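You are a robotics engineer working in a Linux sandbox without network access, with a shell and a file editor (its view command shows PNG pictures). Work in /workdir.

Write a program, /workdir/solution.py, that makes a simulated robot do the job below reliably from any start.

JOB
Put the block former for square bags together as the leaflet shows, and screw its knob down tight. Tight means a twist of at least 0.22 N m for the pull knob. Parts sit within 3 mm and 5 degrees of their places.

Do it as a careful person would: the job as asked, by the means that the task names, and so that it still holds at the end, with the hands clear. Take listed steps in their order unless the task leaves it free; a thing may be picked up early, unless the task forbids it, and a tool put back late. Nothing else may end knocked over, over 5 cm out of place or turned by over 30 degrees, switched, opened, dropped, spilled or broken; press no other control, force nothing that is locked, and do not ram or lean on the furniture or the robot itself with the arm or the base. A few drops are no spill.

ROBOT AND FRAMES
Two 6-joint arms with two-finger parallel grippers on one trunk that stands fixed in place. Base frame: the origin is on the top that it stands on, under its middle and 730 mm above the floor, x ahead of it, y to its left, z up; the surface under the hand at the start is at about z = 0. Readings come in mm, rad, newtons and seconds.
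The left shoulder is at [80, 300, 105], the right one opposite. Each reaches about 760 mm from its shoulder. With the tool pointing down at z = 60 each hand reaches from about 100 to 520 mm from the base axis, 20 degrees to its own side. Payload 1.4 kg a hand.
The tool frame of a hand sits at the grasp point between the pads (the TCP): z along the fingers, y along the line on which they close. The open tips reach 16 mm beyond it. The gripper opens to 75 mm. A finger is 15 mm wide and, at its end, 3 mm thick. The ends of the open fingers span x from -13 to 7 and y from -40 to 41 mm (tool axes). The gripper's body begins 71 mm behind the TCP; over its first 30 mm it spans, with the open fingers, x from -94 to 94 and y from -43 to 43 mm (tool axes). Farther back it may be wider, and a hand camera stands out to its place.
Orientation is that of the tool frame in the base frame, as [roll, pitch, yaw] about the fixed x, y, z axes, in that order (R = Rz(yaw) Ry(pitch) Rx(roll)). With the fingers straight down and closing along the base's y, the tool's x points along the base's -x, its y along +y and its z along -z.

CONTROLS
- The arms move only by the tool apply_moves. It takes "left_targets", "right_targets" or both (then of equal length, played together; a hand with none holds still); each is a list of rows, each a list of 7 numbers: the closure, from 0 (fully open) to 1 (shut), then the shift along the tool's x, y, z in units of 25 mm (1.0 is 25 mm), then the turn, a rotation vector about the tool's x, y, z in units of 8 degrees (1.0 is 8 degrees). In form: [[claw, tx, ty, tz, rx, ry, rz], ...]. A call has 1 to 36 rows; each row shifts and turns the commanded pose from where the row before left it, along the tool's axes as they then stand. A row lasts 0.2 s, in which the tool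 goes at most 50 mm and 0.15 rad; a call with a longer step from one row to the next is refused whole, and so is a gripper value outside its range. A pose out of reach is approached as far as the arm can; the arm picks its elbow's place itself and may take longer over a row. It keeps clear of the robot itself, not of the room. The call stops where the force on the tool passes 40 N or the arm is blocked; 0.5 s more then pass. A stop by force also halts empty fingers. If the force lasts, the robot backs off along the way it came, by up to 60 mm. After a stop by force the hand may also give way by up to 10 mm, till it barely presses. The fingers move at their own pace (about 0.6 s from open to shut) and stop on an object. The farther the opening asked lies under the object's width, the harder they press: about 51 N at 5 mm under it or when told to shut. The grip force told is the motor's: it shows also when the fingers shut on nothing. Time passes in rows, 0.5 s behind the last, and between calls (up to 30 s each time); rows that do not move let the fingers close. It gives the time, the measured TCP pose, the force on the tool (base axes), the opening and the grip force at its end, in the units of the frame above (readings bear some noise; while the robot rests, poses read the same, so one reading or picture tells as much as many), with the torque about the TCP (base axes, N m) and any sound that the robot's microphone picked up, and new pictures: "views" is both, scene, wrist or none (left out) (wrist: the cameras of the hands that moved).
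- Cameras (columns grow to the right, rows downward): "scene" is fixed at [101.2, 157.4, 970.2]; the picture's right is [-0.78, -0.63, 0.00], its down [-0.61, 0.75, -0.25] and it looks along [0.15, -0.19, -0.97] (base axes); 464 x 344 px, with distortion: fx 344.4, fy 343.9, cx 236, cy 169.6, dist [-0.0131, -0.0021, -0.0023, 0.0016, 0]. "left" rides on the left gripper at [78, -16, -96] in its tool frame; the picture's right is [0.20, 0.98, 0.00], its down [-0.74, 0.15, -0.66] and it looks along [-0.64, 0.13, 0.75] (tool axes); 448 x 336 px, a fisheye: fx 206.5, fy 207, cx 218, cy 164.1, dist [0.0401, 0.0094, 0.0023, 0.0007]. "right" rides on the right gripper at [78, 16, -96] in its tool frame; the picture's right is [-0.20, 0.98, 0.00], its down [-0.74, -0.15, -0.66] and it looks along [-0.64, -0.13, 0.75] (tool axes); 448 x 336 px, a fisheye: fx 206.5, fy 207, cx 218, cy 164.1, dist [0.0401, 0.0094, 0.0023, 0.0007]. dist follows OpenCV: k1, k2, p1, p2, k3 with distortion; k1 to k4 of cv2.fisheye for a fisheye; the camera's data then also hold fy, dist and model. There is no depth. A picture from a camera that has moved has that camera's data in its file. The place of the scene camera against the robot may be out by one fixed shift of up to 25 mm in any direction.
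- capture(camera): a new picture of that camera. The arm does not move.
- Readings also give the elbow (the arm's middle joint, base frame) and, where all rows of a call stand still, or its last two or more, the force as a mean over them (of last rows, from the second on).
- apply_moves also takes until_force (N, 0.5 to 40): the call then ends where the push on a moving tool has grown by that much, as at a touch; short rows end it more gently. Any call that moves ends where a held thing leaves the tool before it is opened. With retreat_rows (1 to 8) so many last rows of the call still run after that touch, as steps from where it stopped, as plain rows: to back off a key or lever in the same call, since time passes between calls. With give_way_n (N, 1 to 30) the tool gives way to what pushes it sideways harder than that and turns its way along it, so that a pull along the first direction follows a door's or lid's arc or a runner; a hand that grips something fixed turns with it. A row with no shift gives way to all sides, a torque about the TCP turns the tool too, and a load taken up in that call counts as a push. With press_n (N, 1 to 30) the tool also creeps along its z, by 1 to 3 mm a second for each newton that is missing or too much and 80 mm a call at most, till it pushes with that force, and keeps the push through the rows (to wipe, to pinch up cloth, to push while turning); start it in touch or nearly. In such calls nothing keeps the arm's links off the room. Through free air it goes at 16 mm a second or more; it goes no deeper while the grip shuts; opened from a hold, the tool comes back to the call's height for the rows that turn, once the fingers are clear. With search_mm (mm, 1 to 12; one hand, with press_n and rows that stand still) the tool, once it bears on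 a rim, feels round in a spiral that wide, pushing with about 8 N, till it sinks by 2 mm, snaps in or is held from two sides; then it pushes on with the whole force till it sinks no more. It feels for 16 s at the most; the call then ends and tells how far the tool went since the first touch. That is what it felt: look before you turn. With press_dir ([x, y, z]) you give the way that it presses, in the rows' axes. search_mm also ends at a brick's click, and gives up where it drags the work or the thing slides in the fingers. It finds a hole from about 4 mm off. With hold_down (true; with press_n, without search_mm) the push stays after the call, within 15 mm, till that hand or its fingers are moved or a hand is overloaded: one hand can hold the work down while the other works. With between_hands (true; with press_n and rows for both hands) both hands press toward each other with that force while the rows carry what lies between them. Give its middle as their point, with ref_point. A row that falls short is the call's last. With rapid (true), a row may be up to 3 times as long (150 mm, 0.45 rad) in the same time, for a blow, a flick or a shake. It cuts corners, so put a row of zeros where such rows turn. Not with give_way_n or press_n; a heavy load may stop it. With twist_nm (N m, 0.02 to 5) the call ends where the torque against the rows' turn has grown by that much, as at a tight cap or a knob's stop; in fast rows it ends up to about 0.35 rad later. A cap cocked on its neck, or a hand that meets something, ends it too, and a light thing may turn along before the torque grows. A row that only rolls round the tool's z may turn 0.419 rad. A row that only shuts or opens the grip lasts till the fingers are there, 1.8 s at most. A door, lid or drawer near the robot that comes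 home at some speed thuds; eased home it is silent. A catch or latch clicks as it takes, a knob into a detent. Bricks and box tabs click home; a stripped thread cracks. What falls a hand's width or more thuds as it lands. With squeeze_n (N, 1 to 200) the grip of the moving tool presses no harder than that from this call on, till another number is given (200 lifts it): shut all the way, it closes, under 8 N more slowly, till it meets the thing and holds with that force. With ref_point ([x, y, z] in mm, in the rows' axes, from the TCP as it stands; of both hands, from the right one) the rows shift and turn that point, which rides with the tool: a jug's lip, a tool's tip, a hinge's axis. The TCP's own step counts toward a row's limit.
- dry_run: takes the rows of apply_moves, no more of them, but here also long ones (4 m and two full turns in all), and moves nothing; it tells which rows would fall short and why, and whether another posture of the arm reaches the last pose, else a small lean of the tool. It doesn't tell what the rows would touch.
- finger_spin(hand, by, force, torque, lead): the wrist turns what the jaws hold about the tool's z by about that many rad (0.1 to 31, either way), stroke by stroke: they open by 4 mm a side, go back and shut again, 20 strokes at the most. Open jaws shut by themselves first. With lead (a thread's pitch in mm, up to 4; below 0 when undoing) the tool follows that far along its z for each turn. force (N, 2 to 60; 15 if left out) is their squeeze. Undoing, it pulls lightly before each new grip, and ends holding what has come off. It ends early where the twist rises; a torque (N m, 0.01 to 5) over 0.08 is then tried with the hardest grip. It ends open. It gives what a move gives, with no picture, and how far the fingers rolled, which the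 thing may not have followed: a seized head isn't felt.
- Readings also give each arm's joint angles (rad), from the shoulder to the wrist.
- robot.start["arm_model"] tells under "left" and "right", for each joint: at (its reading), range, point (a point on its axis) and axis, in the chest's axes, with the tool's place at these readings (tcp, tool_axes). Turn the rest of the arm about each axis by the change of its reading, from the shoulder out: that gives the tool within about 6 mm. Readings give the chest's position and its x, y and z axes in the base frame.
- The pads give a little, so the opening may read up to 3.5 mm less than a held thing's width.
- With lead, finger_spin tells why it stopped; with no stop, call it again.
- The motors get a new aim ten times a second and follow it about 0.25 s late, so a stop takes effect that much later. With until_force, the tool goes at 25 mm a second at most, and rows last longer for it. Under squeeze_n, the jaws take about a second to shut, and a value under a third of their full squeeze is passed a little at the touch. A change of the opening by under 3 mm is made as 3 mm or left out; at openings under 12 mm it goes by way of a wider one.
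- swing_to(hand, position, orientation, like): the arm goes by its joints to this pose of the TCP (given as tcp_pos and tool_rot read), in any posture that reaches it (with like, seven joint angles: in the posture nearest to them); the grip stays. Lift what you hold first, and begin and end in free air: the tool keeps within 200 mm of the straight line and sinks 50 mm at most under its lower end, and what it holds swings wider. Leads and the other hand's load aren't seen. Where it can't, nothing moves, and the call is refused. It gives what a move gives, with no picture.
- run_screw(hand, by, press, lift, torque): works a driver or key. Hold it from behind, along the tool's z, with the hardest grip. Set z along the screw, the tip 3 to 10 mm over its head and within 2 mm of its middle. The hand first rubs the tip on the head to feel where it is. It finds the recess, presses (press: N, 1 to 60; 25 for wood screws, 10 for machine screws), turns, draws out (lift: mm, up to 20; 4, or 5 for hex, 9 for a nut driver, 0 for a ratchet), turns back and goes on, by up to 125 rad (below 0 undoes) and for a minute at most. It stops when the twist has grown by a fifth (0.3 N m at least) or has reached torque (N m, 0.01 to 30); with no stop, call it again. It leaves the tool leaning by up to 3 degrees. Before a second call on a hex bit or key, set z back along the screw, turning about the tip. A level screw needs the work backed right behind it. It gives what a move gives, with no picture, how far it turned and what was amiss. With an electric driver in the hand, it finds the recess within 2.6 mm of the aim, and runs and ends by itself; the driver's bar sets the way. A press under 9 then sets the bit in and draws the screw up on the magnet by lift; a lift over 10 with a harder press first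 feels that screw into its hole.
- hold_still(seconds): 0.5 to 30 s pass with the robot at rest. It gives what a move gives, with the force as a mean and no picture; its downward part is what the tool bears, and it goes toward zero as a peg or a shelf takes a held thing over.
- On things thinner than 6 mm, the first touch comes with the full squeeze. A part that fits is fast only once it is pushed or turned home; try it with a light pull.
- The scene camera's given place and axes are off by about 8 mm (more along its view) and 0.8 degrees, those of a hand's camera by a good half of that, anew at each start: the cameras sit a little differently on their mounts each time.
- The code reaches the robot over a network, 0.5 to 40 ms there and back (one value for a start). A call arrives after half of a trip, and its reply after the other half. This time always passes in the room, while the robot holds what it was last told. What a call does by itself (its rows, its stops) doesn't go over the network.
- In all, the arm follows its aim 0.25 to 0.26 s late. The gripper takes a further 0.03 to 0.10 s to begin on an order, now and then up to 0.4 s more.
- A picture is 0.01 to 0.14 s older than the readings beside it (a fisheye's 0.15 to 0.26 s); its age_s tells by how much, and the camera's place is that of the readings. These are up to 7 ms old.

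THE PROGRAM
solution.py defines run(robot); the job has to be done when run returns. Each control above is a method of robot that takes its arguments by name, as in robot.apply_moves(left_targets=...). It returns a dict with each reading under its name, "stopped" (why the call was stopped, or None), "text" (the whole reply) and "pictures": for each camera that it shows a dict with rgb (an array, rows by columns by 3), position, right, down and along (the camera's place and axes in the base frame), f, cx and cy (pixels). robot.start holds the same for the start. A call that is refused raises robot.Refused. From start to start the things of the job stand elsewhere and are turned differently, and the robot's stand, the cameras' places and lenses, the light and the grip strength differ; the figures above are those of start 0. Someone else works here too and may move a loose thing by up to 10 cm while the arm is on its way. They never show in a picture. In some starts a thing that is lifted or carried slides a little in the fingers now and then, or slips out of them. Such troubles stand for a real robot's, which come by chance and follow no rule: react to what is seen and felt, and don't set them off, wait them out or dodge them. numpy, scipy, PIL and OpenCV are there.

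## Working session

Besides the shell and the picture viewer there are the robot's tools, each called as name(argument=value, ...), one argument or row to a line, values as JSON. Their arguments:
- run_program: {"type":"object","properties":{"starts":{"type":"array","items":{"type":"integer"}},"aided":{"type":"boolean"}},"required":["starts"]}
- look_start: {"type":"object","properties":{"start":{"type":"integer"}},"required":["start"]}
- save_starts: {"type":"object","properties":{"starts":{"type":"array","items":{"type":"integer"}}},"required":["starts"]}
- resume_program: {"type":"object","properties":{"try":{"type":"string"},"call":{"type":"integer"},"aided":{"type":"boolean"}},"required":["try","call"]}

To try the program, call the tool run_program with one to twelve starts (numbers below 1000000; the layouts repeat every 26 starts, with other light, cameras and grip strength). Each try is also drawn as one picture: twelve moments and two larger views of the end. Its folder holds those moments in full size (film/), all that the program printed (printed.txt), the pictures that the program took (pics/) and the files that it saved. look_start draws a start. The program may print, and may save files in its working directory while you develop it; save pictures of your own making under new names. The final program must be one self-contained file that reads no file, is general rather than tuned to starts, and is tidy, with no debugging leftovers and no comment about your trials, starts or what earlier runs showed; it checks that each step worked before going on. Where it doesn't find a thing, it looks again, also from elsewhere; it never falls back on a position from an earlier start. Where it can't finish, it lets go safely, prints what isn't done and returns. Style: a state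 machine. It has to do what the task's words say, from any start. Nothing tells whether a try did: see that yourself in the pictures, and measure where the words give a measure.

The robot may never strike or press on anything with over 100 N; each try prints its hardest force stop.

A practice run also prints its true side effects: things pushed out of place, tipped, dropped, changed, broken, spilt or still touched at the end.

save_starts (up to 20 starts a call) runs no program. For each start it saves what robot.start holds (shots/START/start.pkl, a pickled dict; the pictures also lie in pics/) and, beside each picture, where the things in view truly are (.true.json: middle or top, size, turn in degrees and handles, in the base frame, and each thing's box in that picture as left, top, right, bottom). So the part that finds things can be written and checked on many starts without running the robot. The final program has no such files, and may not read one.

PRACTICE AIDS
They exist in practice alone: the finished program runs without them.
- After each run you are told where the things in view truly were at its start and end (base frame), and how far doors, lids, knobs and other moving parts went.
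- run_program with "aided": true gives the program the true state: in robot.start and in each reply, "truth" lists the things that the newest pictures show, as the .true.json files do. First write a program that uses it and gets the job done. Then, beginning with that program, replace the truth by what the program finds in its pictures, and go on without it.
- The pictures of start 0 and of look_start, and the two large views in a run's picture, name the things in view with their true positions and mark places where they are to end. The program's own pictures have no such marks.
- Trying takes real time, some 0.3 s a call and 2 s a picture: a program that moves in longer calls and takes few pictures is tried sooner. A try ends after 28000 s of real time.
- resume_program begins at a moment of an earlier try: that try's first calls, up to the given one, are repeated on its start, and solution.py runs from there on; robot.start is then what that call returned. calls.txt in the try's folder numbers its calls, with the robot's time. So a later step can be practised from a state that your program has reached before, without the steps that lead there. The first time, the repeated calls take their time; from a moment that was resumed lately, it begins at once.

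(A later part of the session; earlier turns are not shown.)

```bash
cd /workdir; cat src/h_room.py src/i_planner.py
```

```text
# ----------------------------------------------------------------------------
# Keeping clear of things, and finding a way between them
# ----------------------------------------------------------------------------
MARGIN = 22.0
JOINT_TRAVEL = np.array([350, 400, 300, 170, 170, 110])
POST = box((-36, -36, 0), (36, 36, 1000))
POST_FOOT_RADIUS, ARM_FOOT_RADIUS = 53.0, 68.0
WALL = box((-3000, -10, -3000), (3000, 3000, 3000))


def leaflet_planes():
    planes = LEAFLET.planes[0].copy()
    planes[:, 3] -= 12 + 35 * np.abs(planes[:, 0])
    return np.vstack([planes, (0, 0, 1, -LEAFLET_RIDGE[2] - 12)])


class Room:
    """What one arm has to keep clear of: convex bodies, the table, the arms' feet and, if asked, the other arm."""

    def __init__(self, scene, arm, parts=None, extra=(), with_other=True):
        self.scene, self.arm = scene, arm
        if parts is None:
            parts = [part for part in scene.parts if part.holder is not arm]
            parts += [Part(SEATS[name].kind, place) for name, place in scene.doubtful_seats()]
        bodies = [planes @ inverse(part.where()) for part in parts for planes in part.shape.boxes]
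        bodies += [box(each.chain.base - MOUNTING_PLATE, each.chain.base + MOUNTING_PLATE) for each in scene.rig.arms]
        bodies += [POST, leaflet_planes() @ inverse(scene.leaflet), WALL @ inverse(scene.wall)] + list(extra)
        self.planes = np.array(bodies, np.float32).transpose(1, 0, 2).reshape(-1, 4)
        feet = [(*each.chain.base[:2], z, ARM_FOOT_RADIUS) for each in scene.rig.arms for z in (15, 60, 105)]
        self.balls = np.array(feet + [(0, 0, z, POST_FOOT_RADIUS) for z in (10, 40, 70)])
        if with_other:
            centres, radii = arm.other.balls(arm.other.joints[None], arm.other.opening)
            self.balls = np.vstack([self.balls, np.c_[centres[0], radii + 8]])

    def gaps(self, centres, radii):
        """The distance of each ball from the nearest body."""
        flat = centres.reshape(-1, 3).astype(np.float32)
        gaps = (self.planes[:, :3] @ flat.T + self.planes[:, 3:]).reshape(6, -1, len(flat)).max(0).min(0)
        gaps = np.minimum(gaps, np.where(self.scene.clutter_at(flat), flat[:, 2] - CLUTTER_HEIGHT, np.inf))
        gaps = np.minimum(gaps, (cdist(self.balls[:, :3], flat) - self.balls[:, 3:]).min(0))
        return gaps.reshape(centres.shape[:-1]) - radii

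    def clearance(self, joints, opening, load=None):
        """For each set of joints: the gap to the nearest thing, and the height of the lowest point."""
        result = []
        for batch in np.array_split(joints, len(joints) // 300 + 1):
            centres, radii = self.arm.balls(batch, opening, load)
            heights = centres[..., 2] - radii
            gaps = np.minimum(self.gaps(centres, radii).min(1), heights[:, radii > 14].min(1))
            result.append(np.stack([gaps, heights.min(1)], 1))
        return np.vstack(result)

    def viewpoints(self, target, distances):
        """The joints at which the hand's camera has a free view of a point, and the camera's places."""
        arm, tools, eyes = self.arm, [], []
        for heading, lean, distance in itertools.product(range(-150, 181, 30), (5, 20, 35), distances):
            tool = aimed((0, 0, 0), heading * DEG, lean * DEG)
            eyes.append(target - distance * aimed((0, 0, 0), heading * DEG, (lean + 20) * DEG)[:3, 2])
            tools.append(pose(eyes[-1] - carry(tool, arm.mount()[:3, 3])) @ tool)
        joints, eyes = np.nan_to_num(arm.solve(np.array(tools))), np.array(eyes)
        in_sight = self.gaps(np.linspace(eyes, 0.35 * eyes + 0.65 * target, 8), 0).min(0) > 0
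        free = (arm.chain.slack(joints) > 0.08) & (self.clearance(joints, arm.opening) > (MARGIN, 110)).all(1)
        return joints[free & in_sight], eyes[free & in_sight]

    def route(self, goal):
        """Postures that lead to the goal, over the parts' tops if that can be done."""
        arm = self.arm
        nodes = [arm.joints, goal]
        for tool in arm.tool(arm.joints), arm.tool(goal):
            inward = (arm.chain.base - tool[:3, 3]) * (1, 1, 0) / length((arm.chain.base - tool[:3, 3])[:2])
            nodes += [arm.eased(pose(up * UP + back * inward) @ tool) for up in (40, 90, 150, 200) for back in (0, up / 2)]
        nodes += [arm.posture(bearing, radius, height, lean) for bearing in range(-80, 101, 20)
                  for radius, height, lean in ((200, 265, 30), (320, 265, 32), (200, 350, 45), (420, 270, 45))]
        nodes = np.array(nodes[:2] + [node for node in nodes[2:] if arm.chain.slack(node) > 0.03])
        for height, margin in ((STUD_TOP + 12, MARGIN), (50, MARGIN), (20, MARGIN / 2)):
            path = self.shortest_way(nodes, np.array([margin, height]))
            if path:
                return path
        raise Trouble(f'there is no free way for the {arm.side} arm')

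    def shortest_way(self, nodes, wanted):
        """The wanted gap and height have to be kept, except close to the two ends, where less is there."""
        arm = self.arm
        ends = self.clearance(nodes[:2], arm.opening, arm.load) - (1.5, 4)
        spots = arm.chain.forward(nodes[:2])[:, :3, 3]

        def free(joints):
            away = cdist(arm.chain.forward(joints)[:, :3, 3], spots)[..., None]
            needed = np.minimum(wanted, (ends + away * (0.15, 0.45)).min(1))
            return (self.clearance(joints, arm.opening, arm.load) >= needed).all(1)

        nodes = nodes[free(nodes)]
        costs, checked = cdist(nodes * JOINT_TRAVEL, nodes * JOINT_TRAVEL) + 30, set()
        while True:
            distances, previous = dijkstra(costs, indices=0, return_predecessors=True)
            if np.isinf(distances[1]):
                return None
            path = [1]
            while path[0]:
                path.insert(0, previous[path[0]])
            for edge in set(zip(path, path[1:])) - checked:
                if free(np.linspace(*nodes[list(edge)], int(costs[edge] / 14) + 2)).all():
                    checked.add(edge)
                else:
                    costs[edge] = costs[edge[::-1]] = np.inf
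            if checked.issuperset(zip(path, path[1:])):
                return list(nodes[path[1:]])
# ----------------------------------------------------------------------------
# Choosing grasps, the place to build, and places to set a part down in between
# ----------------------------------------------------------------------------
Grasp = collections.namedtuple('Grasp', 'tool width opening cost for_seat')
Move = collections.namedtuple('Move', 'part arm grasp seat spot')
Shove = collections.namedtuple('Shove', 'part arm grasp travel')
RELAY_COST, BUILDING_GAP, RESCUE_GAP, ELBOW_ROOM = 10.0, 42.0, 120.0, 170.0
LIFT, NEAR, HOVER = 15.0, 38.0, 75.0
SHOVE_HEIGHT, SHOVE_RUN_UP = 9.0, 14.0


def low_tips(lean, cant):
    """The height of the grasp point at which the open fingers' tips just clear the table."""
    return 2.0 + FINGER_TIP * np.cos(lean * DEG) + 5.8 * abs(np.sin(lean * DEG)) + 33 * abs(np.sin(cant * DEG))


# A way to hold a part, in its own frame: where, the fingers' heading, lean and cant (degrees), the
# width between the pads, how awkward it is, and whether the part can be put into its seat so
Hold = collections.namedtuple('Hold', 'spot heading lean cant width cost for_seat', defaults=[False])


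def steep_holds(spot, heading, width, leans):
    """Holds from the side, with the camera over or under the fingers; they also reach a part that lies."""
    return [Hold(spot, heading + 180 * (side < 0), side * lean, 0, width, 3 + lean / 15)
            for lean in leans for side in (1, -1)]


def block_holds(kind):
    shape, holds = SHAPES[kind], []
    faces = {'core': [(0, 0, -14, 35)], 'filler': [(0, -2, -11, 45), (180, 2, 4, 45)],
             'gusset': [(0, 2.5, -8, 29), (180, 5, 8, 45)]}
    for heading, x, shallow, steepest in faces[kind]:
        holds += [Hold((x, 0, 87), heading, lean, 0, 2 * HALF_WIDTH, abs(lean - 27) / 15, 24 <= lean <= steepest)
                  for lean in (-15, 0, 12, 24, 29, 35, 45)]
        holds += steep_holds((shallow, 0, 87), heading, 2 * HALF_WIDTH, (55, 64, 72))
        holds += steep_holds((shallow, 0, 50), heading, 2 * HALF_WIDTH, (70, 90))
        y = (-21 if kind == 'gusset' else 0) * np.sign(90 - heading)
        holds += steep_holds((0, y, 84), 90 - heading, shape.high[0] - shape.low[0], (35, 45, 55, 64, 72))
        holds += steep_holds((0, y, 50), 90 - heading, shape.high[0] - shape.low[0], (70, 90))
    return holds


def sole_holds():
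    """By the stud; a fallen sole also by the upper edge of its plate, to lay it down more handily."""
    holds = [Hold((0, 0, 80), heading, lean, 0, 12.0, abs(lean - 20) / 20, True)
             for heading in (0, 90) for lean in (-15, 0, 12, 25, 37, 50)]
    holds += [Hold((-30 * side, -17, 3), 90 - side * (90 + lean), 0, -side * cant, PLATE_HEIGHT, 10 + abs(cant - 90) / 5)
              for side, lean, cant in itertools.product((1, -1), (0, 15, 30), (90, 100))]
    return holds + steep_holds((0, -8, 75), 90, 12.0, (62, 70, 100))


def holds_for(kind):
    if kind == 'sole':
        return sole_holds()
    if kind == 'cover':
        return [Hold((x, 0, low_tips(lean, cant)), 0, lean, cant, 2 * HALF_WIDTH,
                     abs(lean - 18) / 12 + abs(x) / 20 + abs(cant), lean > 5 and x == cant == 0)
                for lean, x, cant in itertools.product((-15, 0, 10, 16, 22, 29, 36), (0, -40, 40), (0, -6, 6))]
    if kind == 'knob':
        holds = [Hold((0, 0, 25), 15, lean, 0, 37.0, abs(lean - 18) / 12, 10 < lean < 35) for lean in (-20, 0, 14, 22, 30, 38)]
        return (holds + steep_holds((-4.8, -1.3, 27), 15, 37.0, (35, 48, 75, 90))
                + steep_holds((-5.8, -1.55, 16.5), 15, 37.0, (122, 135, 148)))
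    return block_holds(kind)


@functools.lru_cache(maxsize=None)
def grasps_for(kind):
    """Each hold with wide and with narrow jaws; those that the part's symmetry repeats are left out."""
    return [Grasp(aimed(hold.spot, hold.heading * DEG, hold.lean * DEG) @ turn(x=hold.cant * DEG), hold.width,
                  min(hold.width + spare, FULL_OPENING), hold.cost + extra, hold.for_seat)
            for hold in holds_for(kind) for spare, extra in ((26, 0), (13, 3))]


def grasp_costs(room, kind, frames, grasps, rise=LIFT):
    """How awkward it is to hold a part (inf: it cannot be done): by pose, turn of symmetry and grasp."""
    arm = room.arm
    frames = np.reshape(frames, (-1, 1, 4, 4)) @ alike(kind)
    tools = frames[:, :, None] @ np.array([grasp.tool for grasp in grasps])
    openings, usable = np.array([grasp.opening for grasp in grasps]), (tools[..., 2, 2] < -0.2) & (not arm.dazzled)
    slack, gaps = np.zeros(usable.shape), np.zeros(usable.shape)
    slack[usable] = np.minimum(arm.slack(tools[usable]), arm.slack(shift(z=rise) @ tools[usable]))
    for opening in set(openings):
        able = (slack > 0.04) & (openings == opening)
        if able.any():
            visited = [shift(z=rise) @ tools[able]] + [tools[able] @ shift(z=-back) for back in (0, NEAR, HOVER)]
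            gap, lowest = room.clearance(np.nan_to_num(arm.solve(np.concatenate(visited))), opening).T
            gaps[able] = (gap * (lowest > 0)).reshape(len(visited), -1).min(0)
    awkward = 25 * np.maximum(0.2 - slack, 0) + 0.5 * np.maximum(12 - gaps, 0)
    return np.where(gaps > 2.5, [grasp.cost for grasp in grasps] + awkward, np.inf)


class Planner:
    def __init__(self, scene):
        self.scene, self.arms = scene, scene.rig.arms
        self.site, self.cramped, self.shunned = None, None, collections.defaultdict(float)

    def shun(self, move, cost):
        """Make a grasp that did not work, and those like it, dearer till the next part is seated."""
        steps = np.array([step_between(move.grasp.tool, grasp.tool) for grasp in grasps_for(move.part.kind)])
        self.shunned[move.part.kind, move.arm] += cost * np.exp(-np.linalg.norm(steps / spread_of(30, 10), axis=1))

    def rooms(self, without=None, empty=False, built=False):
        """The room of each arm, with or without the loose parts and the finished former."""
        parts = [part for part in self.scene.parts if part is not without and not part.holder and not empty]
        extra = [FORMER.boxes[0] @ inverse(self.site)] if built else []
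        return [Room(self.scene, arm, parts, extra, with_other=False) for arm in self.arms]

    def pick_costs(self, part, rooms=None):
        """The cost of taking a part where it stands: by arm and grasp."""
        grasps = grasps_for(part.kind)
        return np.array([grasp_costs(room, part.kind, part.frame, grasps)[0].min(0) + self.shunned[part.kind, room.arm]
                         for room in rooms or self.rooms(part)])

    @staticmethod
    def seat_costs(name, sites, rooms):
        """The cost of bringing a part into its seat: by site, arm and grasp."""
        seat, sites = SEATS[name], np.reshape(sites, (-1, 4, 4))
        grasps = grasps_for(seat.kind)
        usable = np.array([index for index, grasp in enumerate(grasps) if grasp.for_seat][::2])
        costs = np.full((len(sites), 2, len(grasps)), np.inf)
        for side, room in enumerate(rooms):
            found = grasp_costs(room, seat.kind, sites @ seat.place, [grasps[index] for index in usable], seat.slide + 12)
            costs[:, side, usable] = costs[:, side, usable + 1] = found.min(1)
        return costs

    @staticmethod
    def pairing(picks, seats):
        """The ways to share out parts among seats, and the cost of each way by site."""
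        ways = list(itertools.permutations(range(len(picks)), len(seats)))
        totals = [sum(np.minimum((picks[index] + seat).min((1, 2)), seat.min((1, 2)) + RELAY_COST)
                      for index, seat in zip(way, seats)) for way in ways]
        return ways, np.array(totals)

    @staticmethod
    def site_gaps(sites, part):
        """How far a part stays from the former at each site."""
        outline = carry(part.frame, part.shape.points[::6])
        return np.array([footprint_gap(FORMER, site, outline).min() for site in sites])

    def choose_site(self):
        """Where to build: both hands can work there, and few parts have to be set down on the way."""
        sites = np.array([upright(x, y, yaw * DEG) for x in range(150, 380, 25) for y in range(-100, 101, 25)
                          for yaw in range(45, 136, 15)
                          if all(230 < length((x, y, 0) - arm.chain.base) < 430 for arm in self.scene.rig.seeing)])
        rooms = self.rooms(empty=True)
        outlines = FORMER.skeleton @ sites[:, :3, :3].transpose(0, 2, 1) + sites[:, None, :3, 3]
        gaps = rooms[0].gaps(outlines + 50 * UP, 0).min(1)
        sites, totals = sites[gaps > 45], 0.1 * np.maximum(110 - gaps[gaps > 45], 0)
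        for kind in SHAPES:
            parts = self.scene.loose(kind)
            seats = [self.seat_costs(name, sites, rooms) for name in self.scene.free_seats(kind)]
            picks = [self.pick_costs(part, rooms) for part in parts]
            totals += self.pairing(picks, seats[:len(parts)])[1].min(0) if parts else 0
            totals += sum(RELAY_COST * np.maximum(seat.min((1, 2)) - 1.5, 0) for seat in seats)
            for part in parts if kind != 'sole' else ():
                gaps = self.site_gaps(sites, part)
                totals += RELAY_COST * (gaps < BUILDING_GAP + 6) + 0.05 * np.maximum(80 - gaps, 0)
                totals += np.maximum(RESCUE_GAP - gaps, 0) * (not is_standing(kind, part.frame))
        if not np.isfinite(totals).any():
            raise Trouble('there is no room to build the former')
        self.site = sites[totals.argmin()]

    def in_the_way(self):
        """Loose parts that stand too near the site, or that the finished former would shut in."""
        rooms = self.rooms(empty=True, built=True)
        gaps = [(part, self.site_gaps([self.site], part)[0]) for part in self.scene.loose() if part.kind != 'sole']
        return [part for part, gap in gaps
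                if gap < BUILDING_GAP or gap < 160 and np.isinf(self.pick_costs(part, rooms).min())]

    def free_spots(self, part, room, way=0):
        """Poses on the bare table, away from the site and from other things; way 0 is standing."""
        poses, spacing = resting_poses(part.kind, 30)[way], 70 if way else 40
        spots = np.array([(x, y, 0.0) for x in range(110, 520, spacing) for y in range(-460, 461, spacing)])
        size = np.linalg.norm(carry(poses[0], part.shape.skeleton)[:, :2], axis=1).max()
        gaps = room.gaps(spots + 8 * UP, size)
        if part.kind != 'sole':
            gaps = np.minimum(gaps, footprint_gap(FORMER, self.site, spots) - size - BUILDING_GAP + 15)
        if self.cramped is not part and self.cramped in self.scene.loose():
            gaps = np.minimum(gaps, np.linalg.norm(spots - self.cramped.middle(), axis=1) - ELBOW_ROOM)
        around = spots[:, None] + np.array(at_height(circle(size + 10, 8), 0))
        spots = spots[(gaps > 28) & ~self.scene.clutter_at(around).any(1)]
        return np.array([pose(spot) @ each for spot in spots for each in poses]).reshape(-1, 4, 4)

    def costs_at(self, part, frames, rooms, costs):
        """The best (arm, grasp) choices, and what each costs in all if it also holds the part in each pose."""
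        grasps = grasps_for(part.kind)
        choices = [(side, index) for side in (0, 1) for index in np.argsort(costs[side])[:8] if np.isfinite(costs[side, index])]
        return choices, np.array([grasp_costs(rooms[side], part.kind, frames, [grasps[index]]).min((1, 2))
                                  + costs[side, index] for side, index in choices])

    def relay(self, part, picks, onward, way=0):
        """A move to a free spot from which the part can be taken onward, or at least toward the middle."""
        rooms = self.rooms(part, built=part.kind != 'sole')
        frames = self.free_spots(part, rooms[0], way)
        if not (len(frames) and np.isfinite(picks).any() and np.isfinite(onward).any()):
            return None
        (choices, first), (_, second) = [self.costs_at(part, frames, rooms, costs) for costs in (picks, onward)]
        travel = cdist(frames[:, :2, 3], [part.frame[:2, 3], self.site[:2, 3]]) @ (1 / 300, 1 / 100)
        totals = first + np.minimum(second.min(0), onward.min() + 3 * RELAY_COST) + travel
        choice, spot = np.unravel_index(totals.argmin(), totals.shape)
        side, index = choices[choice]
        move = Move(part, self.arms[side], grasps_for(part.kind)[index], None, frames[spot])
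        return move if np.isfinite(totals.min()) else None

    def stand_up(self, part, picks, seats):
        """A move that stands a part up; a fallen one may first have to be laid down more handily."""
        if is_standing(part.kind, part.frame):
            return self.relay(part, picks, seats)
        rooms, grasps = self.rooms(part, built=part.kind != 'sole'), grasps_for(part.kind)
        standing = self.free_spots(part, rooms[0])[::7]
        raising = np.array([grasp_costs(room, part.kind, standing, grasps).min((0, 1), initial=np.inf) for room in rooms])
        way = min((way for way, down in enumerate(UNDERSIDES[part.kind]) if abs(down[2]) < 0.9), default=0,
                  key=lambda way: (alike(part.kind)[:, :3, :3] @ UNDERSIDES[part.kind][way] @ part.frame[2, :3]).min())
        lying = self.free_spots(part, rooms[0], way)[::5]
        taking = np.array([grasp_costs(room, part.kind, lying, grasps).min((0, 1), initial=np.inf) for room in rooms])
        direct = (picks + raising).min() < (taking + raising).min() + 1.5 * RELAY_COST
        return ((not direct and self.relay(part, picks, taking + raising, way))
                or self.relay(part, np.where(np.isfinite(raising), picks, np.inf), seats))

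    def put_away(self, part, arm, grasp):
        """A move that sets a held part down on a free spot nearby, standing if that can be done."""
        room = self.rooms(built=part.kind != 'sole')[self.arms.index(arm)]
        grasp = grasp._replace(tool=inverse(part.frame))
        for way in range(len(UNDERSIDES[part.kind])):
            frames = self.free_spots(part, room, way)
            costs = grasp_costs(room, part.kind, frames, [grasp]).min((1, 2))
            if np.isfinite(costs).any():
                travel = cdist(frames[:, :2, 3], [part.middle()[:2], self.site[:2, 3]]).sum(1) / 100
                return Move(part, arm, grasp, None, frames[(costs + travel).argmin()])
        raise Trouble(f'there is no place to set the {part.kind} down')

    def refit(self, name):
        """A move that takes a seated part and puts it home again."""
        part = self.scene.seated[name]
        rooms = self.rooms(part)
        costs = self.pick_costs(part, rooms) + self.seat_costs(name, self.site, rooms)[0]
        side, index = np.unravel_index(costs.argmin(), costs.shape)
        return Move(part, self.arms[side], grasps_for(part.kind)[index], name, None) if np.isfinite(costs.min()) else None

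    def move_aside(self, part):
        seats = [self.seat_costs(name, self.site, self.rooms(empty=True))[0] for name in self.scene.free_seats(part.kind)]
        return self.stand_up(part, self.pick_costs(part), np.min(seats, 0)) if seats else None

    def shove(self, part):
        """A push with the shut fingers that brings a part which cannot be taken out into the open."""
        rooms, outline = self.rooms(part), carry(part.frame, part.shape.skeleton)
        fingers = np.array([aimed((0, 0, 0), heading * DEG, lean * DEG) @ shift(z=-FINGER_TIP)
                            for heading in range(0, 360, 30) for lean in (0, 20, 40, 55)])
        middle, options = part.middle() * (1, 1, 0), []
        for way, distance in itertools.product(np.array(at_height(circle(1.0, 16), 0)), (45.0, 90.0)):
            gaps = rooms[0].gaps(outline + np.linspace(0, distance, 5)[:, None, None] * way, 0).min(1)
            if gaps[1:].min() < min(gaps[0] - 2, 8):
                continue
            start = middle + (((outline - middle) @ way).min() - SHOVE_RUN_UP) * way + SHOVE_HEIGHT * UP
            tips = [start + HOVER * UP, start, start + (SHOVE_RUN_UP + distance) * way]
            moved = Part(part.kind, pose(distance * way) @ part.frame)
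            remoteness = length(moved.middle() - self.site[:3, 3])
            outcome = min(self.pick_costs(moved, rooms).min(), 60 - min(gaps[-1], 100) / 4 + remoteness / 8) + distance / 30
            for room, whole_room in zip(rooms, self.rooms()):
                joints = np.nan_to_num([room.arm.solve(pose(tip) @ fingers) for tip in tips])
                free = np.min([each.clearance(at, 0.0)[:, 0] for each, at in zip((whole_room, whole_room, room), joints)], 0)
                ease = np.minimum(free, 20) * (room.arm.chain.slack(joints).min(0) > 0.06) * (not room.arm.dazzled)
                if ease.max() > 5:
                    grasp = Grasp(inverse(part.frame) @ pose(start) @ fingers[ease.argmax()], 0.0, 0.0, 0.0, False)
                    options.append((outcome - ease.max() / 4, Shove(part, room.arm, grasp, distance * way)))
        return min(options, key=lambda option: option[0])[1] if options else None

    def next_move(self, kind):
        """The best move toward seating a part of this kind."""
        for part in self.in_the_way():
            move = self.move_aside(part)
            if move:
                return move
        parts, names = self.scene.loose(kind), self.scene.free_seats(kind)
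        picks = [self.pick_costs(part) for part in parts]
        seats = [self.seat_costs(name, self.site, self.rooms(parts[0] if kind == 'sole' else None)) for name in names]
        ways, totals = self.pairing(picks, seats[:len(parts)])
        pairs = [(picks[index] + seat[0], parts[index], picks[index], seat[0], name)
                 for index, seat, name in zip(ways[totals.argmin()], seats, names)]
        for costs, part, pick, seat, name in sorted(pairs, key=lambda pair: pair[0].min()):
            if costs.min() < seat.min() + 1.5 * RELAY_COST:
                side, index = np.unravel_index(costs.argmin(), costs.shape)
                return Move(part, self.arms[side], grasps_for(kind)[index], name, None)
            move = self.stand_up(part, pick, seat)
            if move:
                return move
        return self.make_room(parts[0])

    def make_room(self, part):
        """A part cannot be taken: move a neighbour or the bare sole out of the way, or else shove it."""
        self.cramped = part
        for neighbour in sorted(self.scene.loose(), key=lambda other: length(other.middle() - part.middle()))[1:3]:
            move = length(neighbour.middle() - part.middle()) < ELBOW_ROOM and self.move_aside(neighbour)
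            if move:
                return move
        if list(self.scene.seated) == ['sole'] and self.site_gaps([self.site], part)[0] < RESCUE_GAP / 2:
            self.scene.seated.pop('sole').seat = None
            self.choose_site()
            return self.next_move('sole')
        move = self.shove(part)
        if not move:
            raise Trouble(f'the {part.kind} cannot be taken')
        return move
```

```bash
cd /workdir; cat src/j_job.py
```

```text
# ----------------------------------------------------------------------------
# The job, as a state machine: each state does one thing, checks it and names the next
# ----------------------------------------------------------------------------
# Postures (bearing, radius, height, lean, roll) from which the hand cameras look over the table;
# the first ones are high and turned inward, so they are safe before anything is known of the room
FIRST_VIEWS = [(5, 230, 335, 42), (45, 230, 335, 42)]
MORE_VIEWS = [(35, 230, 280, 30), (60, 190, 190, 10, 30), (10, 200, 205, 14), (-10, 230, 280, 30),
              (-35, 200, 205, 14), (-20, 200, 190, 15, 80), (-35, 230, 335, 42)]
PARKING = [(-35, 230, 335, 42), (-25, 190, 335, 42), (-10, 180, 335, 42), (5, 180, 335, 42)]
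SEARCH_POINTS = np.array([(x, y, 20.0) for x in (130, 310, 490) for y in (-440, -220, 0, 220, 440)])
MOST_TROUBLES, MOST_MOVES = 24, 60
# mm over the rim at which a part is lined up, and where to aim (along, aside) after each miss
GAP = 4.5
AIMS = np.array([(0, 0), (0, 0), (0, 1.1), (0, -1.1), (1.1, 0), (-0.9, 0)])
# mm by which a dovetail is held outward as it enters, so that the blocks' faces clear each other,
# and the inward step, foot first, that leaves no play between them in the end
DOVETAILED, OUTWARD = ('filler', 'gusset'), 1.2
INWARD = np.array([-3.5, 0, 0, 0, 1.5 * DEG, 0])
# mm by which the held core seems nearer to the camera than it is
CORE_ALLOWANCE = 1.2
# mm aside, mm up and degrees by which a part may be off before it is put home again
TOLERANCE = np.array([2.4, 2.8, 3.5])
# mm by which the knob comes down in a turn, and the most steps of 6 degrees in one stroke
THREAD_PITCH, STROKE = 1.25, 24
KNOB_GRIP, KNOB_OPENING = aimed((0, 0, 25), 0.0, 16 * DEG), 56.0
# N m: what the wrist reads while the knob runs free, and the twist beyond that which is aimed for
IDLE_TWIST, TIGHT_TWIST = 0.12, 0.42


class Job:
    def __init__(self, robot):
        self.rig = Rig(robot)
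        self.scene = Scene(self.rig)
        self.planner = Planner(self.scene)
        self.move, self.arm, self.part = None, self.rig.arms[0], None
        self.troubles = self.moves = self.misses = self.vain_searches = 0
        self.refits, self.askew, self.inspected = collections.Counter(), [], False
        self.focus, self.eyes = np.array([300.0, 0.0, 20.0]), []
        self.seat_turn, self.grip, self.wound, self.twist = np.eye(4), KNOB_GRIP, 0.0, 0.0

    def run(self, state):
        while state:
            state = self.step(state)
        self.report()

    def step(self, state):
        try:
            return state()
        except (Trouble, ValueError, LookupError, cv2.error) as trouble:
            print(f'{state.__name__}: {trouble}')
            self.troubles += 1
            if state == self.abandon:
                return None
            return self.recover if self.troubles < MOST_TROUBLES + 4 else self.abandon

    def report(self):
        scene = self.scene
        undone = [f'the {name} is not in place' for name in scene.free_seats()]
        undone += [f'the {name} does not sit right' for name in self.askew]
        if self.twist < TIGHT_TWIST or scene.misfit('knob')[1] > 3:
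            undone.append('the knob is not screwed down tight')
        print('Not done: ' + '; '.join(undone) if undone else
              f'The former is put together, and its knob is tight with {self.twist:.2f} N m.')

    # Moving about
    def travel(self, arm, goal):
        if arm.chain.slack(goal) < -0.25:
            raise Trouble(f'a pose is out of reach for the {arm.side} arm')
        goal = np.clip(goal, *(arm.chain.limits + (0.01, -0.01)).T)
        arm.get_in_step()
        path = Room(self.scene, arm).route(goal)
        path[-1] = goal + arm.lead_for(goal - ([arm.joints] + path)[-2])
        arm.follow([joints for joints in path for _ in range(2)], pace=24.0 if arm.load else 30.0)

    def park(self, arm):
        postures = np.array([arm.posture(*posture) for posture in PARKING])
        gaps = Room(self.scene, arm, with_other=False).clearance(postures, arm.opening)[:, 0]
        goal = postures[np.minimum(gaps, 1.5 * MARGIN).argmax()]
        if np.abs(goal - arm.joints).max() > 0.15:
            self.travel(arm, goal)

    def back_off(self, arm):
        """Draw the hand back along its fingers, as far as there is room behind it."""
        tool = arm.tool()
        path = np.nan_to_num([arm.eased(tool @ shift(z=-back)) for back in (0, NEAR / 2, NEAR, HOVER)])
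        gaps = Room(self.scene, arm, []).clearance(path, arm.opening)[:, 0]
        free = np.cumprod((arm.chain.slack(path) > 0) & (gaps > min(gaps[0], 10) - 3)).astype(bool)
        if free[1]:
            arm.follow(list(path[free][1:] + arm.lead.mean(0)), pace=16.0)

    def look_at(self, target):
        """A search in a close picture of a point, taken from where none was taken lately."""
        options = []
        for distances in ((230, 300), (380, 450)):
            for arm in self.rig.seeing:
                for joints, eye in zip(*Room(self.scene, arm, with_other=False).viewpoints(target, distances)):
                    novelty = min([length(eye - other) for other in self.eyes[-8:]] + [220])
                    options.append((novelty - 0.1 * length((joints - arm.joints) * JOINT_TRAVEL), arm, joints, eye))
            if options:
                break
        if not options:
            return None
        _, arm, joints, eye = max(options, key=lambda option: option[0])
        self.eyes.append(eye)
        self.park(arm.other)
        self.travel(arm, joints)
        sight = self.scene.look(arm, search=True)
        self.scene.map_table([sight])
        return sight

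    def best_turn(self, frame, rise=LIFT):
        """Of the poses that the part's symmetry makes equal, the one that suits the grasp, and whether it is free."""
        part, grasp = self.part, self.move.grasp
        room = Room(self.scene, self.arm, [other for other in self.scene.parts if other is not part], with_other=False)
        frames, costs = frame @ alike(part.kind), grasp_costs(room, part.kind, frame, [grasp], rise).ravel()
        if np.isinf(costs.min()):
            tools = frames @ grasp.tool
            return frames[(self.arm.slack(tools) - tools[:, 2, 2]).argmax()], False
        return frames[costs.argmin()], True

    # Finding the parts
    def survey(self):
        """Rise, check each camera against its fingers, and find the leaflet, the wall and the first parts."""
        scene = self.scene
        scene.sights = [Sight(arm, self.rig.robot.start['pictures'][arm.side]) for arm in self.rig.seeing]
        scene.find_leaflet(anew=True)
        for arm in self.rig.arms:
            tool = arm.tool()
            heights = np.linspace(15, FIRST_VIEWS[0][2] - tool[2, 3], 9)
            arm.follow([arm.eased(shift(z=height) @ tool) for height in heights] + [arm.posture(*FIRST_VIEWS[0])])
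        for arm in self.rig.seeing:
            for view in FIRST_VIEWS:
                arm.follow([arm.posture(*view)])
                scene.sights.append(Sight(arm, arm.picture()))
            arm.follow([arm.posture(*PARKING[-1])])
            arm.checked = any(scene.measure_mount(sight) for sight in scene.sights[::-1] if sight.arm is arm)
        scene.find_leaflet(anew=True)
        for sight in scene.sights:
            scene.study(sight)
        scene.find_leaflet()
        scene.map_table(scene.sights)
        return self.look_around

    def look_around(self):
        scene = self.scene
        for arm in self.rig.seeing:
            self.park(arm.other)
            for view in MORE_VIEWS:
                goal = arm.posture(*view)
                if arm.chain.slack(goal) > 0.02 and Room(scene, arm).clearance(goal[None], arm.opening)[0, 0] > MARGIN:
                    self.travel(arm, goal)
                    scene.sights.append(scene.look(arm, search=True))
                    scene.find_wall()
        scene.map_table(scene.sights)
        scene.sights = []
        return self.plan

    def seek(self):
        """Look over the table piece by piece, from where things went wrong outward, till no part is missing."""
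        self.scene.shaken = self.scene.puzzled = True
        self.vain_searches += 1
        for target in sorted(SEARCH_POINTS, key=lambda point: length(point - self.focus)):
            if self.look_at(target) and not self.scene.missing():
                self.vain_searches = 0
                break
        return self.plan

    def inspect(self):
        """Before the cover goes on: see from two sides how the blocks stand on the sole."""
        self.scene.jostle(1.5, 1.0)
        for side in (50, -50):
            self.look_at(carry(self.planner.site, (side, 0, 30)))
        self.inspected = True
        return self.plan

    # Deciding what to do next
    def plan(self):
        scene, planner = self.scene, self.planner
        wanted = [SEATS[name].kind for name in scene.free_seats()]
        self.part, self.misses, self.moves = scene.seated.get('knob'), 0, self.moves + 1
        if self.twist >= TIGHT_TWIST or self.troubles >= MOST_TROUBLES or self.moves > MOST_MOVES:
            return self.finish
        if not wanted:
            return self.reach_knob
        self.askew = [name for name in scene.seated if (scene.misfit(name) > (3, 3, 5)).any()]
        if scene.missing() and self.vain_searches < (1 if scene.loose(wanted[0]) else 3):
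            return self.seek
        if not scene.loose(wanted[0]):
            print(f'a {wanted[0]} is nowhere to be found')
            return self.finish
        if scene.seated:
            planner.site = scene.seated['sole'].frame
        elif planner.site is None:
            planner.choose_site()
        if wanted[0] == 'cover' and not self.inspected:
            return self.inspect
        self.move = self.refit(wanted[0]) or planner.next_move(wanted[0])
        self.arm, self.part = self.move.arm, self.move.part
        if isinstance(self.move, Shove):
            print(f'the {self.arm.side} hand shoves the {self.part.kind} into the open')
            return self.shove
        print(f'the {self.arm.side} hand takes the {self.part.kind} to ' + ('its seat' if self.move.seat else 'a free spot'))
        return self.approach

    def refit(self, next_kind):
        """The move that puts a part home again, if one of the last to go in does not sit right."""
        for name in list(self.scene.seated)[1:][-2 if next_kind == 'cover' else -1:]:
            allowed = TOLERANCE * (1 if next_kind in ('cover', 'knob') else (2.5, 1, 2.5))
            if (self.scene.misfit(name) > allowed).any() and self.refits[name] < 2:
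                print(f'the {name} does not sit right')
                self.refits[name] += 1
                return self.planner.refit(name)
        return None

    # Taking a part
    def approach(self):
        arm, part, grasp = self.arm, self.part, self.move.grasp
        self.park(arm.other)
        arm.set_opening(grasp.opening)
        part.frame = planned = self.best_turn(part.frame)[0]
        self.travel(arm, arm.eased(planned @ grasp.tool @ shift(z=-HOVER)))
        part.nearest = np.inf
        sight = self.scene.look(arm, search=True)
        if part not in self.scene.parts:
            self.focus = part.middle()
            return self.plan
        if part.sight is not sight:
            raise Trouble(f'the {part.kind} is not seen where it should be')
        moved = step_between(planned, part.frame)
        in_place = length(moved[:3]) < 20 and length(moved[3:]) < 18 * DEG
        if in_place and self.best_turn(part.frame)[1] and arm.can_reach(part.frame @ grasp.tool):
            return self.grasp
        self.planner.shun(self.move, 3.0 * in_place)
        return self.plan

    def grasp(self):
        arm, part, grasp = self.arm, self.part, self.move.grasp
        was_seated = part.seat is not None
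        arm.creep([part.frame @ grasp.tool @ shift(z=-back) for back in (NEAR + 15, NEAR)], pace=10.0)
        if self.scene.look(arm) is not part.sight:
            raise Trouble(f'the {part.kind} is no longer seen')
        goal = part.frame @ grasp.tool
        if not arm.creep([goal @ shift(z=-back) for back in (26, 15, 6, 0)], give=7.0):
            raise Trouble(f'the hand met something on its way to the {part.kind}')
        arm.set_opening(0.0)
        if not -5.0 < arm.opening - grasp.width < 4.0:
            raise Trouble(f'the jaws did not shut on the {part.kind} as they should')
        self.scene.take(part, arm, grasp.tool[:3, 3])
        tool = arm.tool()
        arm.creep([shift(z=height) @ tool for height in (14, 28)], learning=0.01, pace=8.0)
        self.check_load()
        if self.move.seat in (None, 'sole'):
            return self.set_down
        self.seat_turn = np.eye(4)
        frame = self.seat_frame()
        if was_seated:
            self.seat_turn = inverse(frame) @ most_like(part.kind, frame, part.where())
            return self.insert if self.has_entered() else self.try_again
        self.seat_turn = inverse(frame) @ self.best_turn(frame, SEATS[self.move.seat].slide + 12)[0]
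        return self.bring

    def check_load(self):
        sight = self.scene.look(self.arm)
        if sight is not self.part.sight:
            raise Trouble(f'the {self.part.kind} is not seen in the hand')
        if length(step_between(inverse(self.part.frame), self.move.grasp.tool)[3:]) > 25 * DEG:
            raise Trouble(f'the {self.part.kind} has swung round in the hand')
        return sight

    # Setting a part down on the table
    def set_down(self):
        arm, part = self.arm, self.part
        spot, free = self.best_turn(self.planner.site if self.move.seat else self.move.spot)
        if not free:
            return self.put_away
        self.travel(arm, arm.eased(shift(z=28) @ spot @ inverse(part.frame)))
        self.scene.look(arm)
        goal = spot @ inverse(part.frame)
        arm.creep([shift(z=height) @ goal for height in (16, 9, 3)], give=10.0, learning=0.008)
        arm.creep([shift(z=-3) @ goal], learning=0.0)
        return self.release

    def release(self):
        arm, part, name = self.arm, self.part, self.move.seat
        arm.relax()
        left = abs(part.where()[2, 3] - SEATS[name].place[2, 3]) if name else 0.0
        arm.set_opening(self.move.grasp.opening)
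        self.scene.let_go(arm, name)
        if name:
            self.scene.jostle(3.0, 2.0)
            self.rig.belief.fade(part.slot, 1, spread_of((0, 0, left / 2 if SEATS[name].anchor else 0), 0))
            self.inspected = name in ('cover', 'knob')
            self.planner.shunned.clear()
        self.back_off(arm)
        if self.scene.look(arm, search=not name) is not part.sight:
            raise Trouble(f'the {part.kind} is not seen where it was put')
        return self.plan

    # Fitting a part into its seat
    def seat_frame(self, squared=0.0):
        """The seat as the neighbouring part offers it, or (squared 1) where it belongs on the sole."""
        seat, seated = SEATS[self.move.seat], self.scene.seated
        frame = seated[seat.anchor].frame @ inverse(SEATS[seat.anchor].place) @ seat.place
        place = most_like(seat.kind, seated['sole'].frame @ seat.place, frame)
        step = step_between(frame, place) * (0, 1, 0, 0, 0, 1) + INWARD * (seat.kind in DOVETAILED)
        return frame @ nudge(squared * step)

    def over_seat(self, height, offset=(0.0, 0.0), squared=0.0):
        """The tool pose that holds the part this far over its seat, and this far along and aside."""
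        return self.seat_frame(squared) @ shift(*offset, height) @ self.seat_turn @ inverse(self.part.frame)

    def aim(self):
        kind, toward_camera = self.part.kind, (self.seat_turn @ inverse(self.part.frame))[:2, 0]
        if kind in DOVETAILED:
            return AIMS[self.misses] + (OUTWARD, 0)
        return 1.4 * AIMS[self.misses] + CORE_ALLOWANCE * toward_camera * (kind == 'core')

    def bring(self):
        """Hold the part beside its seat, where one picture shows both."""
        arm, seat = self.arm, SEATS[self.move.seat]
        room = Room(self.scene, arm)

        def ease(offset):
            joints = np.nan_to_num(arm.solve(self.over_seat(seat.slide + 12, offset)))
            return min(arm.chain.slack(joints), 0.15) + min(room.clearance(joints[None], arm.opening, self.part)[0, 0], 15) / 100

        beside = max((0, 60.0), (0, -60.0), key=ease)
        self.scene.jostle(1.5, 1.0)
        sights = []
        for height in (seat.slide + 30, seat.slide + 12):
            self.travel(arm, arm.eased(self.over_seat(height, beside)))
            sights.append(self.check_load())
        if not any(map(self.scene.former_in, sights)):
            raise Trouble('the former is not seen where it should be')
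        arm.creep([self.over_seat(seat.slide + 26, offset) for offset in (beside, self.aim())], pace=14.0)
        return self.align

    def align(self):
        arm, seat = self.arm, SEATS[self.move.seat]
        arm.creep([self.over_seat(seat.slide + 14, self.aim())])
        for _ in range(6):
            arm.settle(self.over_seat(seat.slide + GAP, self.aim()), 0.5, self.foot())
            if self.check_load().former_missed:
                return self.try_again
            if arm.miss(self.over_seat(seat.slide + GAP, self.aim()), self.foot()) < 0.8:
                break
        return self.start_thread if seat.kind == 'knob' else self.insert

    def foot(self):
        """The middle of the held part's lower end, in the tool frame."""
        return (self.part.frame @ inverse(self.seat_turn))[:3, 3]

    def height_left(self):
        return carry(self.arm.tool(), self.foot())[2] - SEATS[self.move.seat].place[2, 3]

    def has_entered(self):
        """Whether the held part is down in its guide, and neither on its rim nor beside it."""
        if self.move.seat in (None, 'sole'):
            return False
        seat, held = SEATS[self.move.seat], inverse(self.seat_frame()) @ self.part.where() @ inverse(self.seat_turn)
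        beside = length(carry(held, seat.slide / 2 * UP)[:2]) > (6.3 if seat.kind in DOVETAILED else 12)
        return not beside and held[2, 3] < seat.slide - (-1 if seat.kind == 'knob' else 12)

    def insert(self):
        """Feel the part in, slide it down, and on the way steer it to its place on the sole."""
        arm, seat, foot = self.arm, SEATS[self.move.seat], self.foot()
        entry = seat.slide - np.array([2, 7, 12, 18])
        heights = [*entry[entry > 5], *np.arange(entry[-1] - 13, 8, -13.0), 3, -2, -7]
        depths = [seat.slide - height for height in heights if height < self.height_left() + 2]
        poses = [self.over_seat(seat.slide - depth, self.aim() * np.interp(depth, (8, 25), (1, 0)),
                                np.interp(depth / seat.slide, (0.25, 0.8), (0, 1))) for depth in depths]
        lead, feeling = arm.lead.copy(), sum(depth <= 18 for depth in depths)
        if not feeling or arm.creep(poses[:feeling], foot, 4.0, 0.001, 2.0):
            arm.creep(poses[feeling:], foot, 5.0, 0.002)
        if 4 < self.height_left() < seat.slide - 8:
            arm.relax()
            tool, left = arm.tool(), self.height_left()
            arm.creep([shift(z=-drop) @ tool for drop in np.linspace(6, left + 6, int(left / 10) + 2)], foot, 8.0, 0.0)
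        arm.lead[:] = lead
        if self.height_left() < seat.slide - 12:
            self.scene.jostle(2.0, 1.5)
            self.scene.look(arm)
        return self.release if self.has_entered() else self.try_again

    def try_again(self):
        self.misses += 1
        tool, rise = self.arm.tool(), max(SEATS[self.move.seat].slide - self.height_left(), 0) + 10
        self.arm.creep([shift(z=height) @ tool for height in np.arange(rise, 0, -18)[::-1]])
        self.scene.jostle(3.0, 2.0)
        if self.misses >= len(AIMS):
            raise Trouble(f'the {self.part.kind} does not go in')
        return self.bring

    # Screwing the knob down
    def on_knob(self, angle, height=None):
        """The tool pose that holds the knob, turned by this angle about the stud."""
        height = max(SEATS['knob'].slide - 0.5 - THREAD_PITCH * self.wound / (2 * np.pi), 0) if height is None else height
        return self.seat_frame() @ upright(0, 0, angle, height) @ self.seat_turn @ self.grip

    def knob_angle(self):
        return yaw_of(inverse(self.seat_frame()) @ self.arm.tool() @ inverse(self.seat_turn @ self.grip))

    def strokes(self, arm):
        """The clockwise strokes, as runs of angles, that an arm can make with ease."""
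        angles = np.arange(360, -360, -6) * DEG
        joints = np.nan_to_num(arm.solve(np.array([self.on_knob(angle) for angle in angles])))
        gaps = Room(self.scene, arm, self.scene.loose(), with_other=False).clearance(joints, KNOB_OPENING)[:, 0]
        able = (arm.chain.slack(joints) > 0.09) & (gaps > 10) & (not arm.dazzled)
        return [angles[run] for run in np.split(np.arange(len(able)), np.flatnonzero(np.diff(able)) + 1) if able[run[0]]]

    def longest_stroke(self):
        options = [(arm, run) for arm in (self.arm, self.arm.other) for run in self.strokes(arm) if len(run) > 5]
        if not options:
            raise Trouble('the knob cannot be turned where the former stands')
        return max(options, key=lambda option: min(len(option[1]), STROKE))

    def swing(self):
        """The middle part of the stroke in which the hand now is."""
        now = self.knob_angle()
        run = min(self.strokes(self.arm), key=lambda run: np.abs(run - now).min(), default=np.array([now]))
        spare = max(len(run) - STROKE, 0) // 2
        return run[spare:len(run) - spare]

    def start_thread(self):
        """Set the knob on the stud and turn it; if the thread has taken, it holds against a light pull."""
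        arm, top, aim = self.arm, SEATS['knob'].slide, pose(self.seat_frame()[:3, :2] @ self.aim())
        self.grip, self.wound = inverse(self.part.frame), 0.0
        arm.creep([aim @ self.on_knob(0, top + gap) for gap in (2, -1, -3)], learning=0.001, pace=2.0)
        angles = np.linspace(0, min(self.swing()[-1], -20 * DEG), 12)
        arm.sweep([aim @ self.on_knob(angle, top - 1) for angle in angles], push=4.0)
        arm.relax()
        before = arm.tool()
        arm.creep([shift(z=7) @ before], learning=0.0)
        if arm.tool()[2, 3] - before[2, 3] > 4.0:
            return self.try_again
        arm.creep([before], learning=0.0)
        self.let_knob_go()
        self.scene.let_go(arm, 'knob')
        self.grip, self.wound = KNOB_GRIP, -angles[-1]
        return self.wind

    def reach_knob(self):
        """Come back, with open jaws, to the knob that stands on the stud."""
        self.grip = KNOB_GRIP
        self.arm, angles = self.longest_stroke()
        arm, angle = self.arm, angles[len(angles) // 2]
        self.park(arm.other)
        arm.set_opening(KNOB_OPENING)
        self.travel(arm, arm.eased(self.on_knob(angle) @ shift(z=-HOVER)))
        self.scene.jostle(3.0, 3.0)
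        if not self.scene.former_in(self.scene.look(arm)):
            raise Trouble('the former is not seen where it should be')
        if not arm.creep([self.on_knob(angle) @ shift(z=-back) for back in (NEAR, 20, 10, 2)], give=7.0):
            raise Trouble('the hand met something on its way to the knob')
        return self.wind

    def let_knob_go(self):
        self.arm.relax()
        self.arm.set_opening(KNOB_OPENING)
        self.arm.get_in_step()

    def grip_knob(self, angle):
        """Swing the open jaws back round the knob, see where the former now stands, and shut them."""
        arm = self.arm
        now = angle - (angle - self.knob_angle() + 1) % (2 * np.pi) + 1
        arm.sweep([shift(z=2) @ self.on_knob(each) for each in np.linspace(now, angle, 14)])
        self.scene.jostle(2.0, 3.0)
        if not self.scene.former_in(self.scene.look(arm)):
            raise Trouble('the former is not seen under the hand')
        arm.settle(self.on_knob(angle), 1.5, np.zeros(3))
        arm.set_opening(0.0)
        if abs(arm.opening - self.move.grasp.width) > 3:
            raise Trouble('the jaws did not shut on the knob')

    def wind(self):
        """One stroke of the knob, bearing down in the last turns; a growing twist means that it is home."""
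        arm, angles = self.arm, self.swing()
        push = np.interp(self.wound / (2 * np.pi), (2, 4), (3.0, 13.0))
        if len(angles) <= min(len(self.longest_stroke()[1]), STROKE) / 2:
            self.back_off(arm)
            return self.reach_knob
        self.grip_knob(angles[0])
        try:
            for run, options in ((angles[:3], {}), (angles[2:], {'twist_nm': 0.14})):
                arm.sweep([self.on_knob(angle) for angle in run], push, **options)
                snug = arm.twist > IDLE_TWIST + 0.14
                if snug:
                    break
        except Stopped:
            snug = True
        self.wound += max(abs(wrap(angles[0] - self.knob_angle())), 15 * DEG)
        self.let_knob_go()
        if self.wound > 2 * np.pi * (SEATS['knob'].slide / THREAD_PITCH + 4):
            raise Trouble('the knob turns without coming down')
        return self.tighten if snug else self.wind

    def tighten(self):
        """Bearing down keeps the former from turning along until the twist is high enough."""
        arm, angles = self.arm, self.swing()
        angle, push = angles[len(angles) // 3], 10.0
        self.grip_knob(angle)
        for count in range(12):
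            arm.sweep([self.on_knob(angle - step * DEG) for step in range(4)], push)
            angle -= 3 * DEG
            if arm.twist > IDLE_TWIST + TIGHT_TWIST or count > 3 and arm.twist < IDLE_TWIST + 0.08:
                break
            push = min(push + 2.5, 25.0)
        self.twist = arm.twist - IDLE_TWIST
        self.let_knob_go()
        if self.twist < TIGHT_TWIST:
            return self.wind
        self.back_off(arm)
        self.scene.jostle(2.0, 3.0)
        self.scene.look(arm)
        return self.finish

    # When something has gone wrong
    def recover(self):
        """Find out whether the hand still holds its part, and get it free of things."""
        arm, part = self.arm, self.part
        self.scene.shaken = True
        arm.get_in_step()
        if not part:
            return self.seek
        self.planner.shun(self.move, 3.0)
        if arm.load:
            arm.set_opening(0.0)
            if arm.opening > max(self.move.grasp.width - 8, 1.5):
                return self.release if self.has_entered() else self.put_away
            print(f'the {part.kind} has slipped out of the hand')
            self.scene.let_go(arm)
            if self.scene.seated and footprint_gap(FORMER, self.scene.seated['sole'].frame, part.middle()) < 5:
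                self.scene.forget(part)
        arm.relax()
        arm.set_opening(self.move.grasp.opening)
        self.back_off(arm)
        return self.review

    def shove(self):
        """Set the shut fingers down behind a part and push it over the table."""
        arm, part, travel = self.arm, self.part, self.move.travel
        self.park(arm.other)
        arm.set_opening(0.0)
        self.travel(arm, arm.eased(shift(z=HOVER) @ part.frame @ self.move.grasp.tool))
        if self.scene.look(arm) is not part.sight:
            raise Trouble(f'the {part.kind} is not seen where it should be')
        start, way = part.frame @ self.move.grasp.tool, travel / length(travel)
        if not arm.creep([shift(z=height) @ start for height in (50, 30, 15, 5, 0)], give=7.0):
            raise Trouble(f'the hand met something on its way behind the {part.kind}')
        arm.creep([pose(share * (travel + SHOVE_RUN_UP * way)) @ start for share in np.arange(1, 7) / 6], give=10.0)
        tool = arm.tool()
        part.frame = at_rest(part.kind, pose(tool[:3, 3] - start[:3, 3] - SHOVE_RUN_UP * way) @ part.frame)
        self.rig.belief.fade(part.slot, 0, doubt_on_table(15, 15))
        arm.creep([pose(height * UP - 8 * way) @ tool for height in (5, 40, HOVER)])
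        return self.review

    def put_away(self):
        self.move = self.planner.put_away(self.part, self.arm, self.move.grasp)
        self.arm.creep([shift(z=15) @ self.arm.tool()])
        return self.set_down

    def review(self):
        """Look from several sides at where the part should be; if it is not seen there, it is not there."""
        scene, part, seen = self.scene, self.part, False
        self.focus = part.middle()
        if scene.seated:
            scene.jostle(3.0, 2.0)
        for _ in range(4):
            sight = self.look_at(self.focus)
            seen |= sight is not None and part.sight is sight
            if not scene.missing() and (seen or part not in scene.parts):
                break
        if not seen:
            scene.forget(part)
        return self.plan

    def abandon(self):
        """Nothing else works: lower what the hand holds until it bears, and let go."""
        arm, tool = self.arm, self.arm.tool()
        if arm.load and tool[2, 3] > 25:
            arm.creep([shift(z=-drop) @ tool for drop in np.arange(8, tool[2, 3] - 15, 8)], give=6.0)
        arm.relax()
        arm.set_opening(FULL_OPENING)
        self.back_off(arm)

    def finish(self):
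        for arm in (self.arm, self.arm.other):
            self.park(arm)


def run(robot):
    job = Job(robot)
    job.run(job.survey)
```

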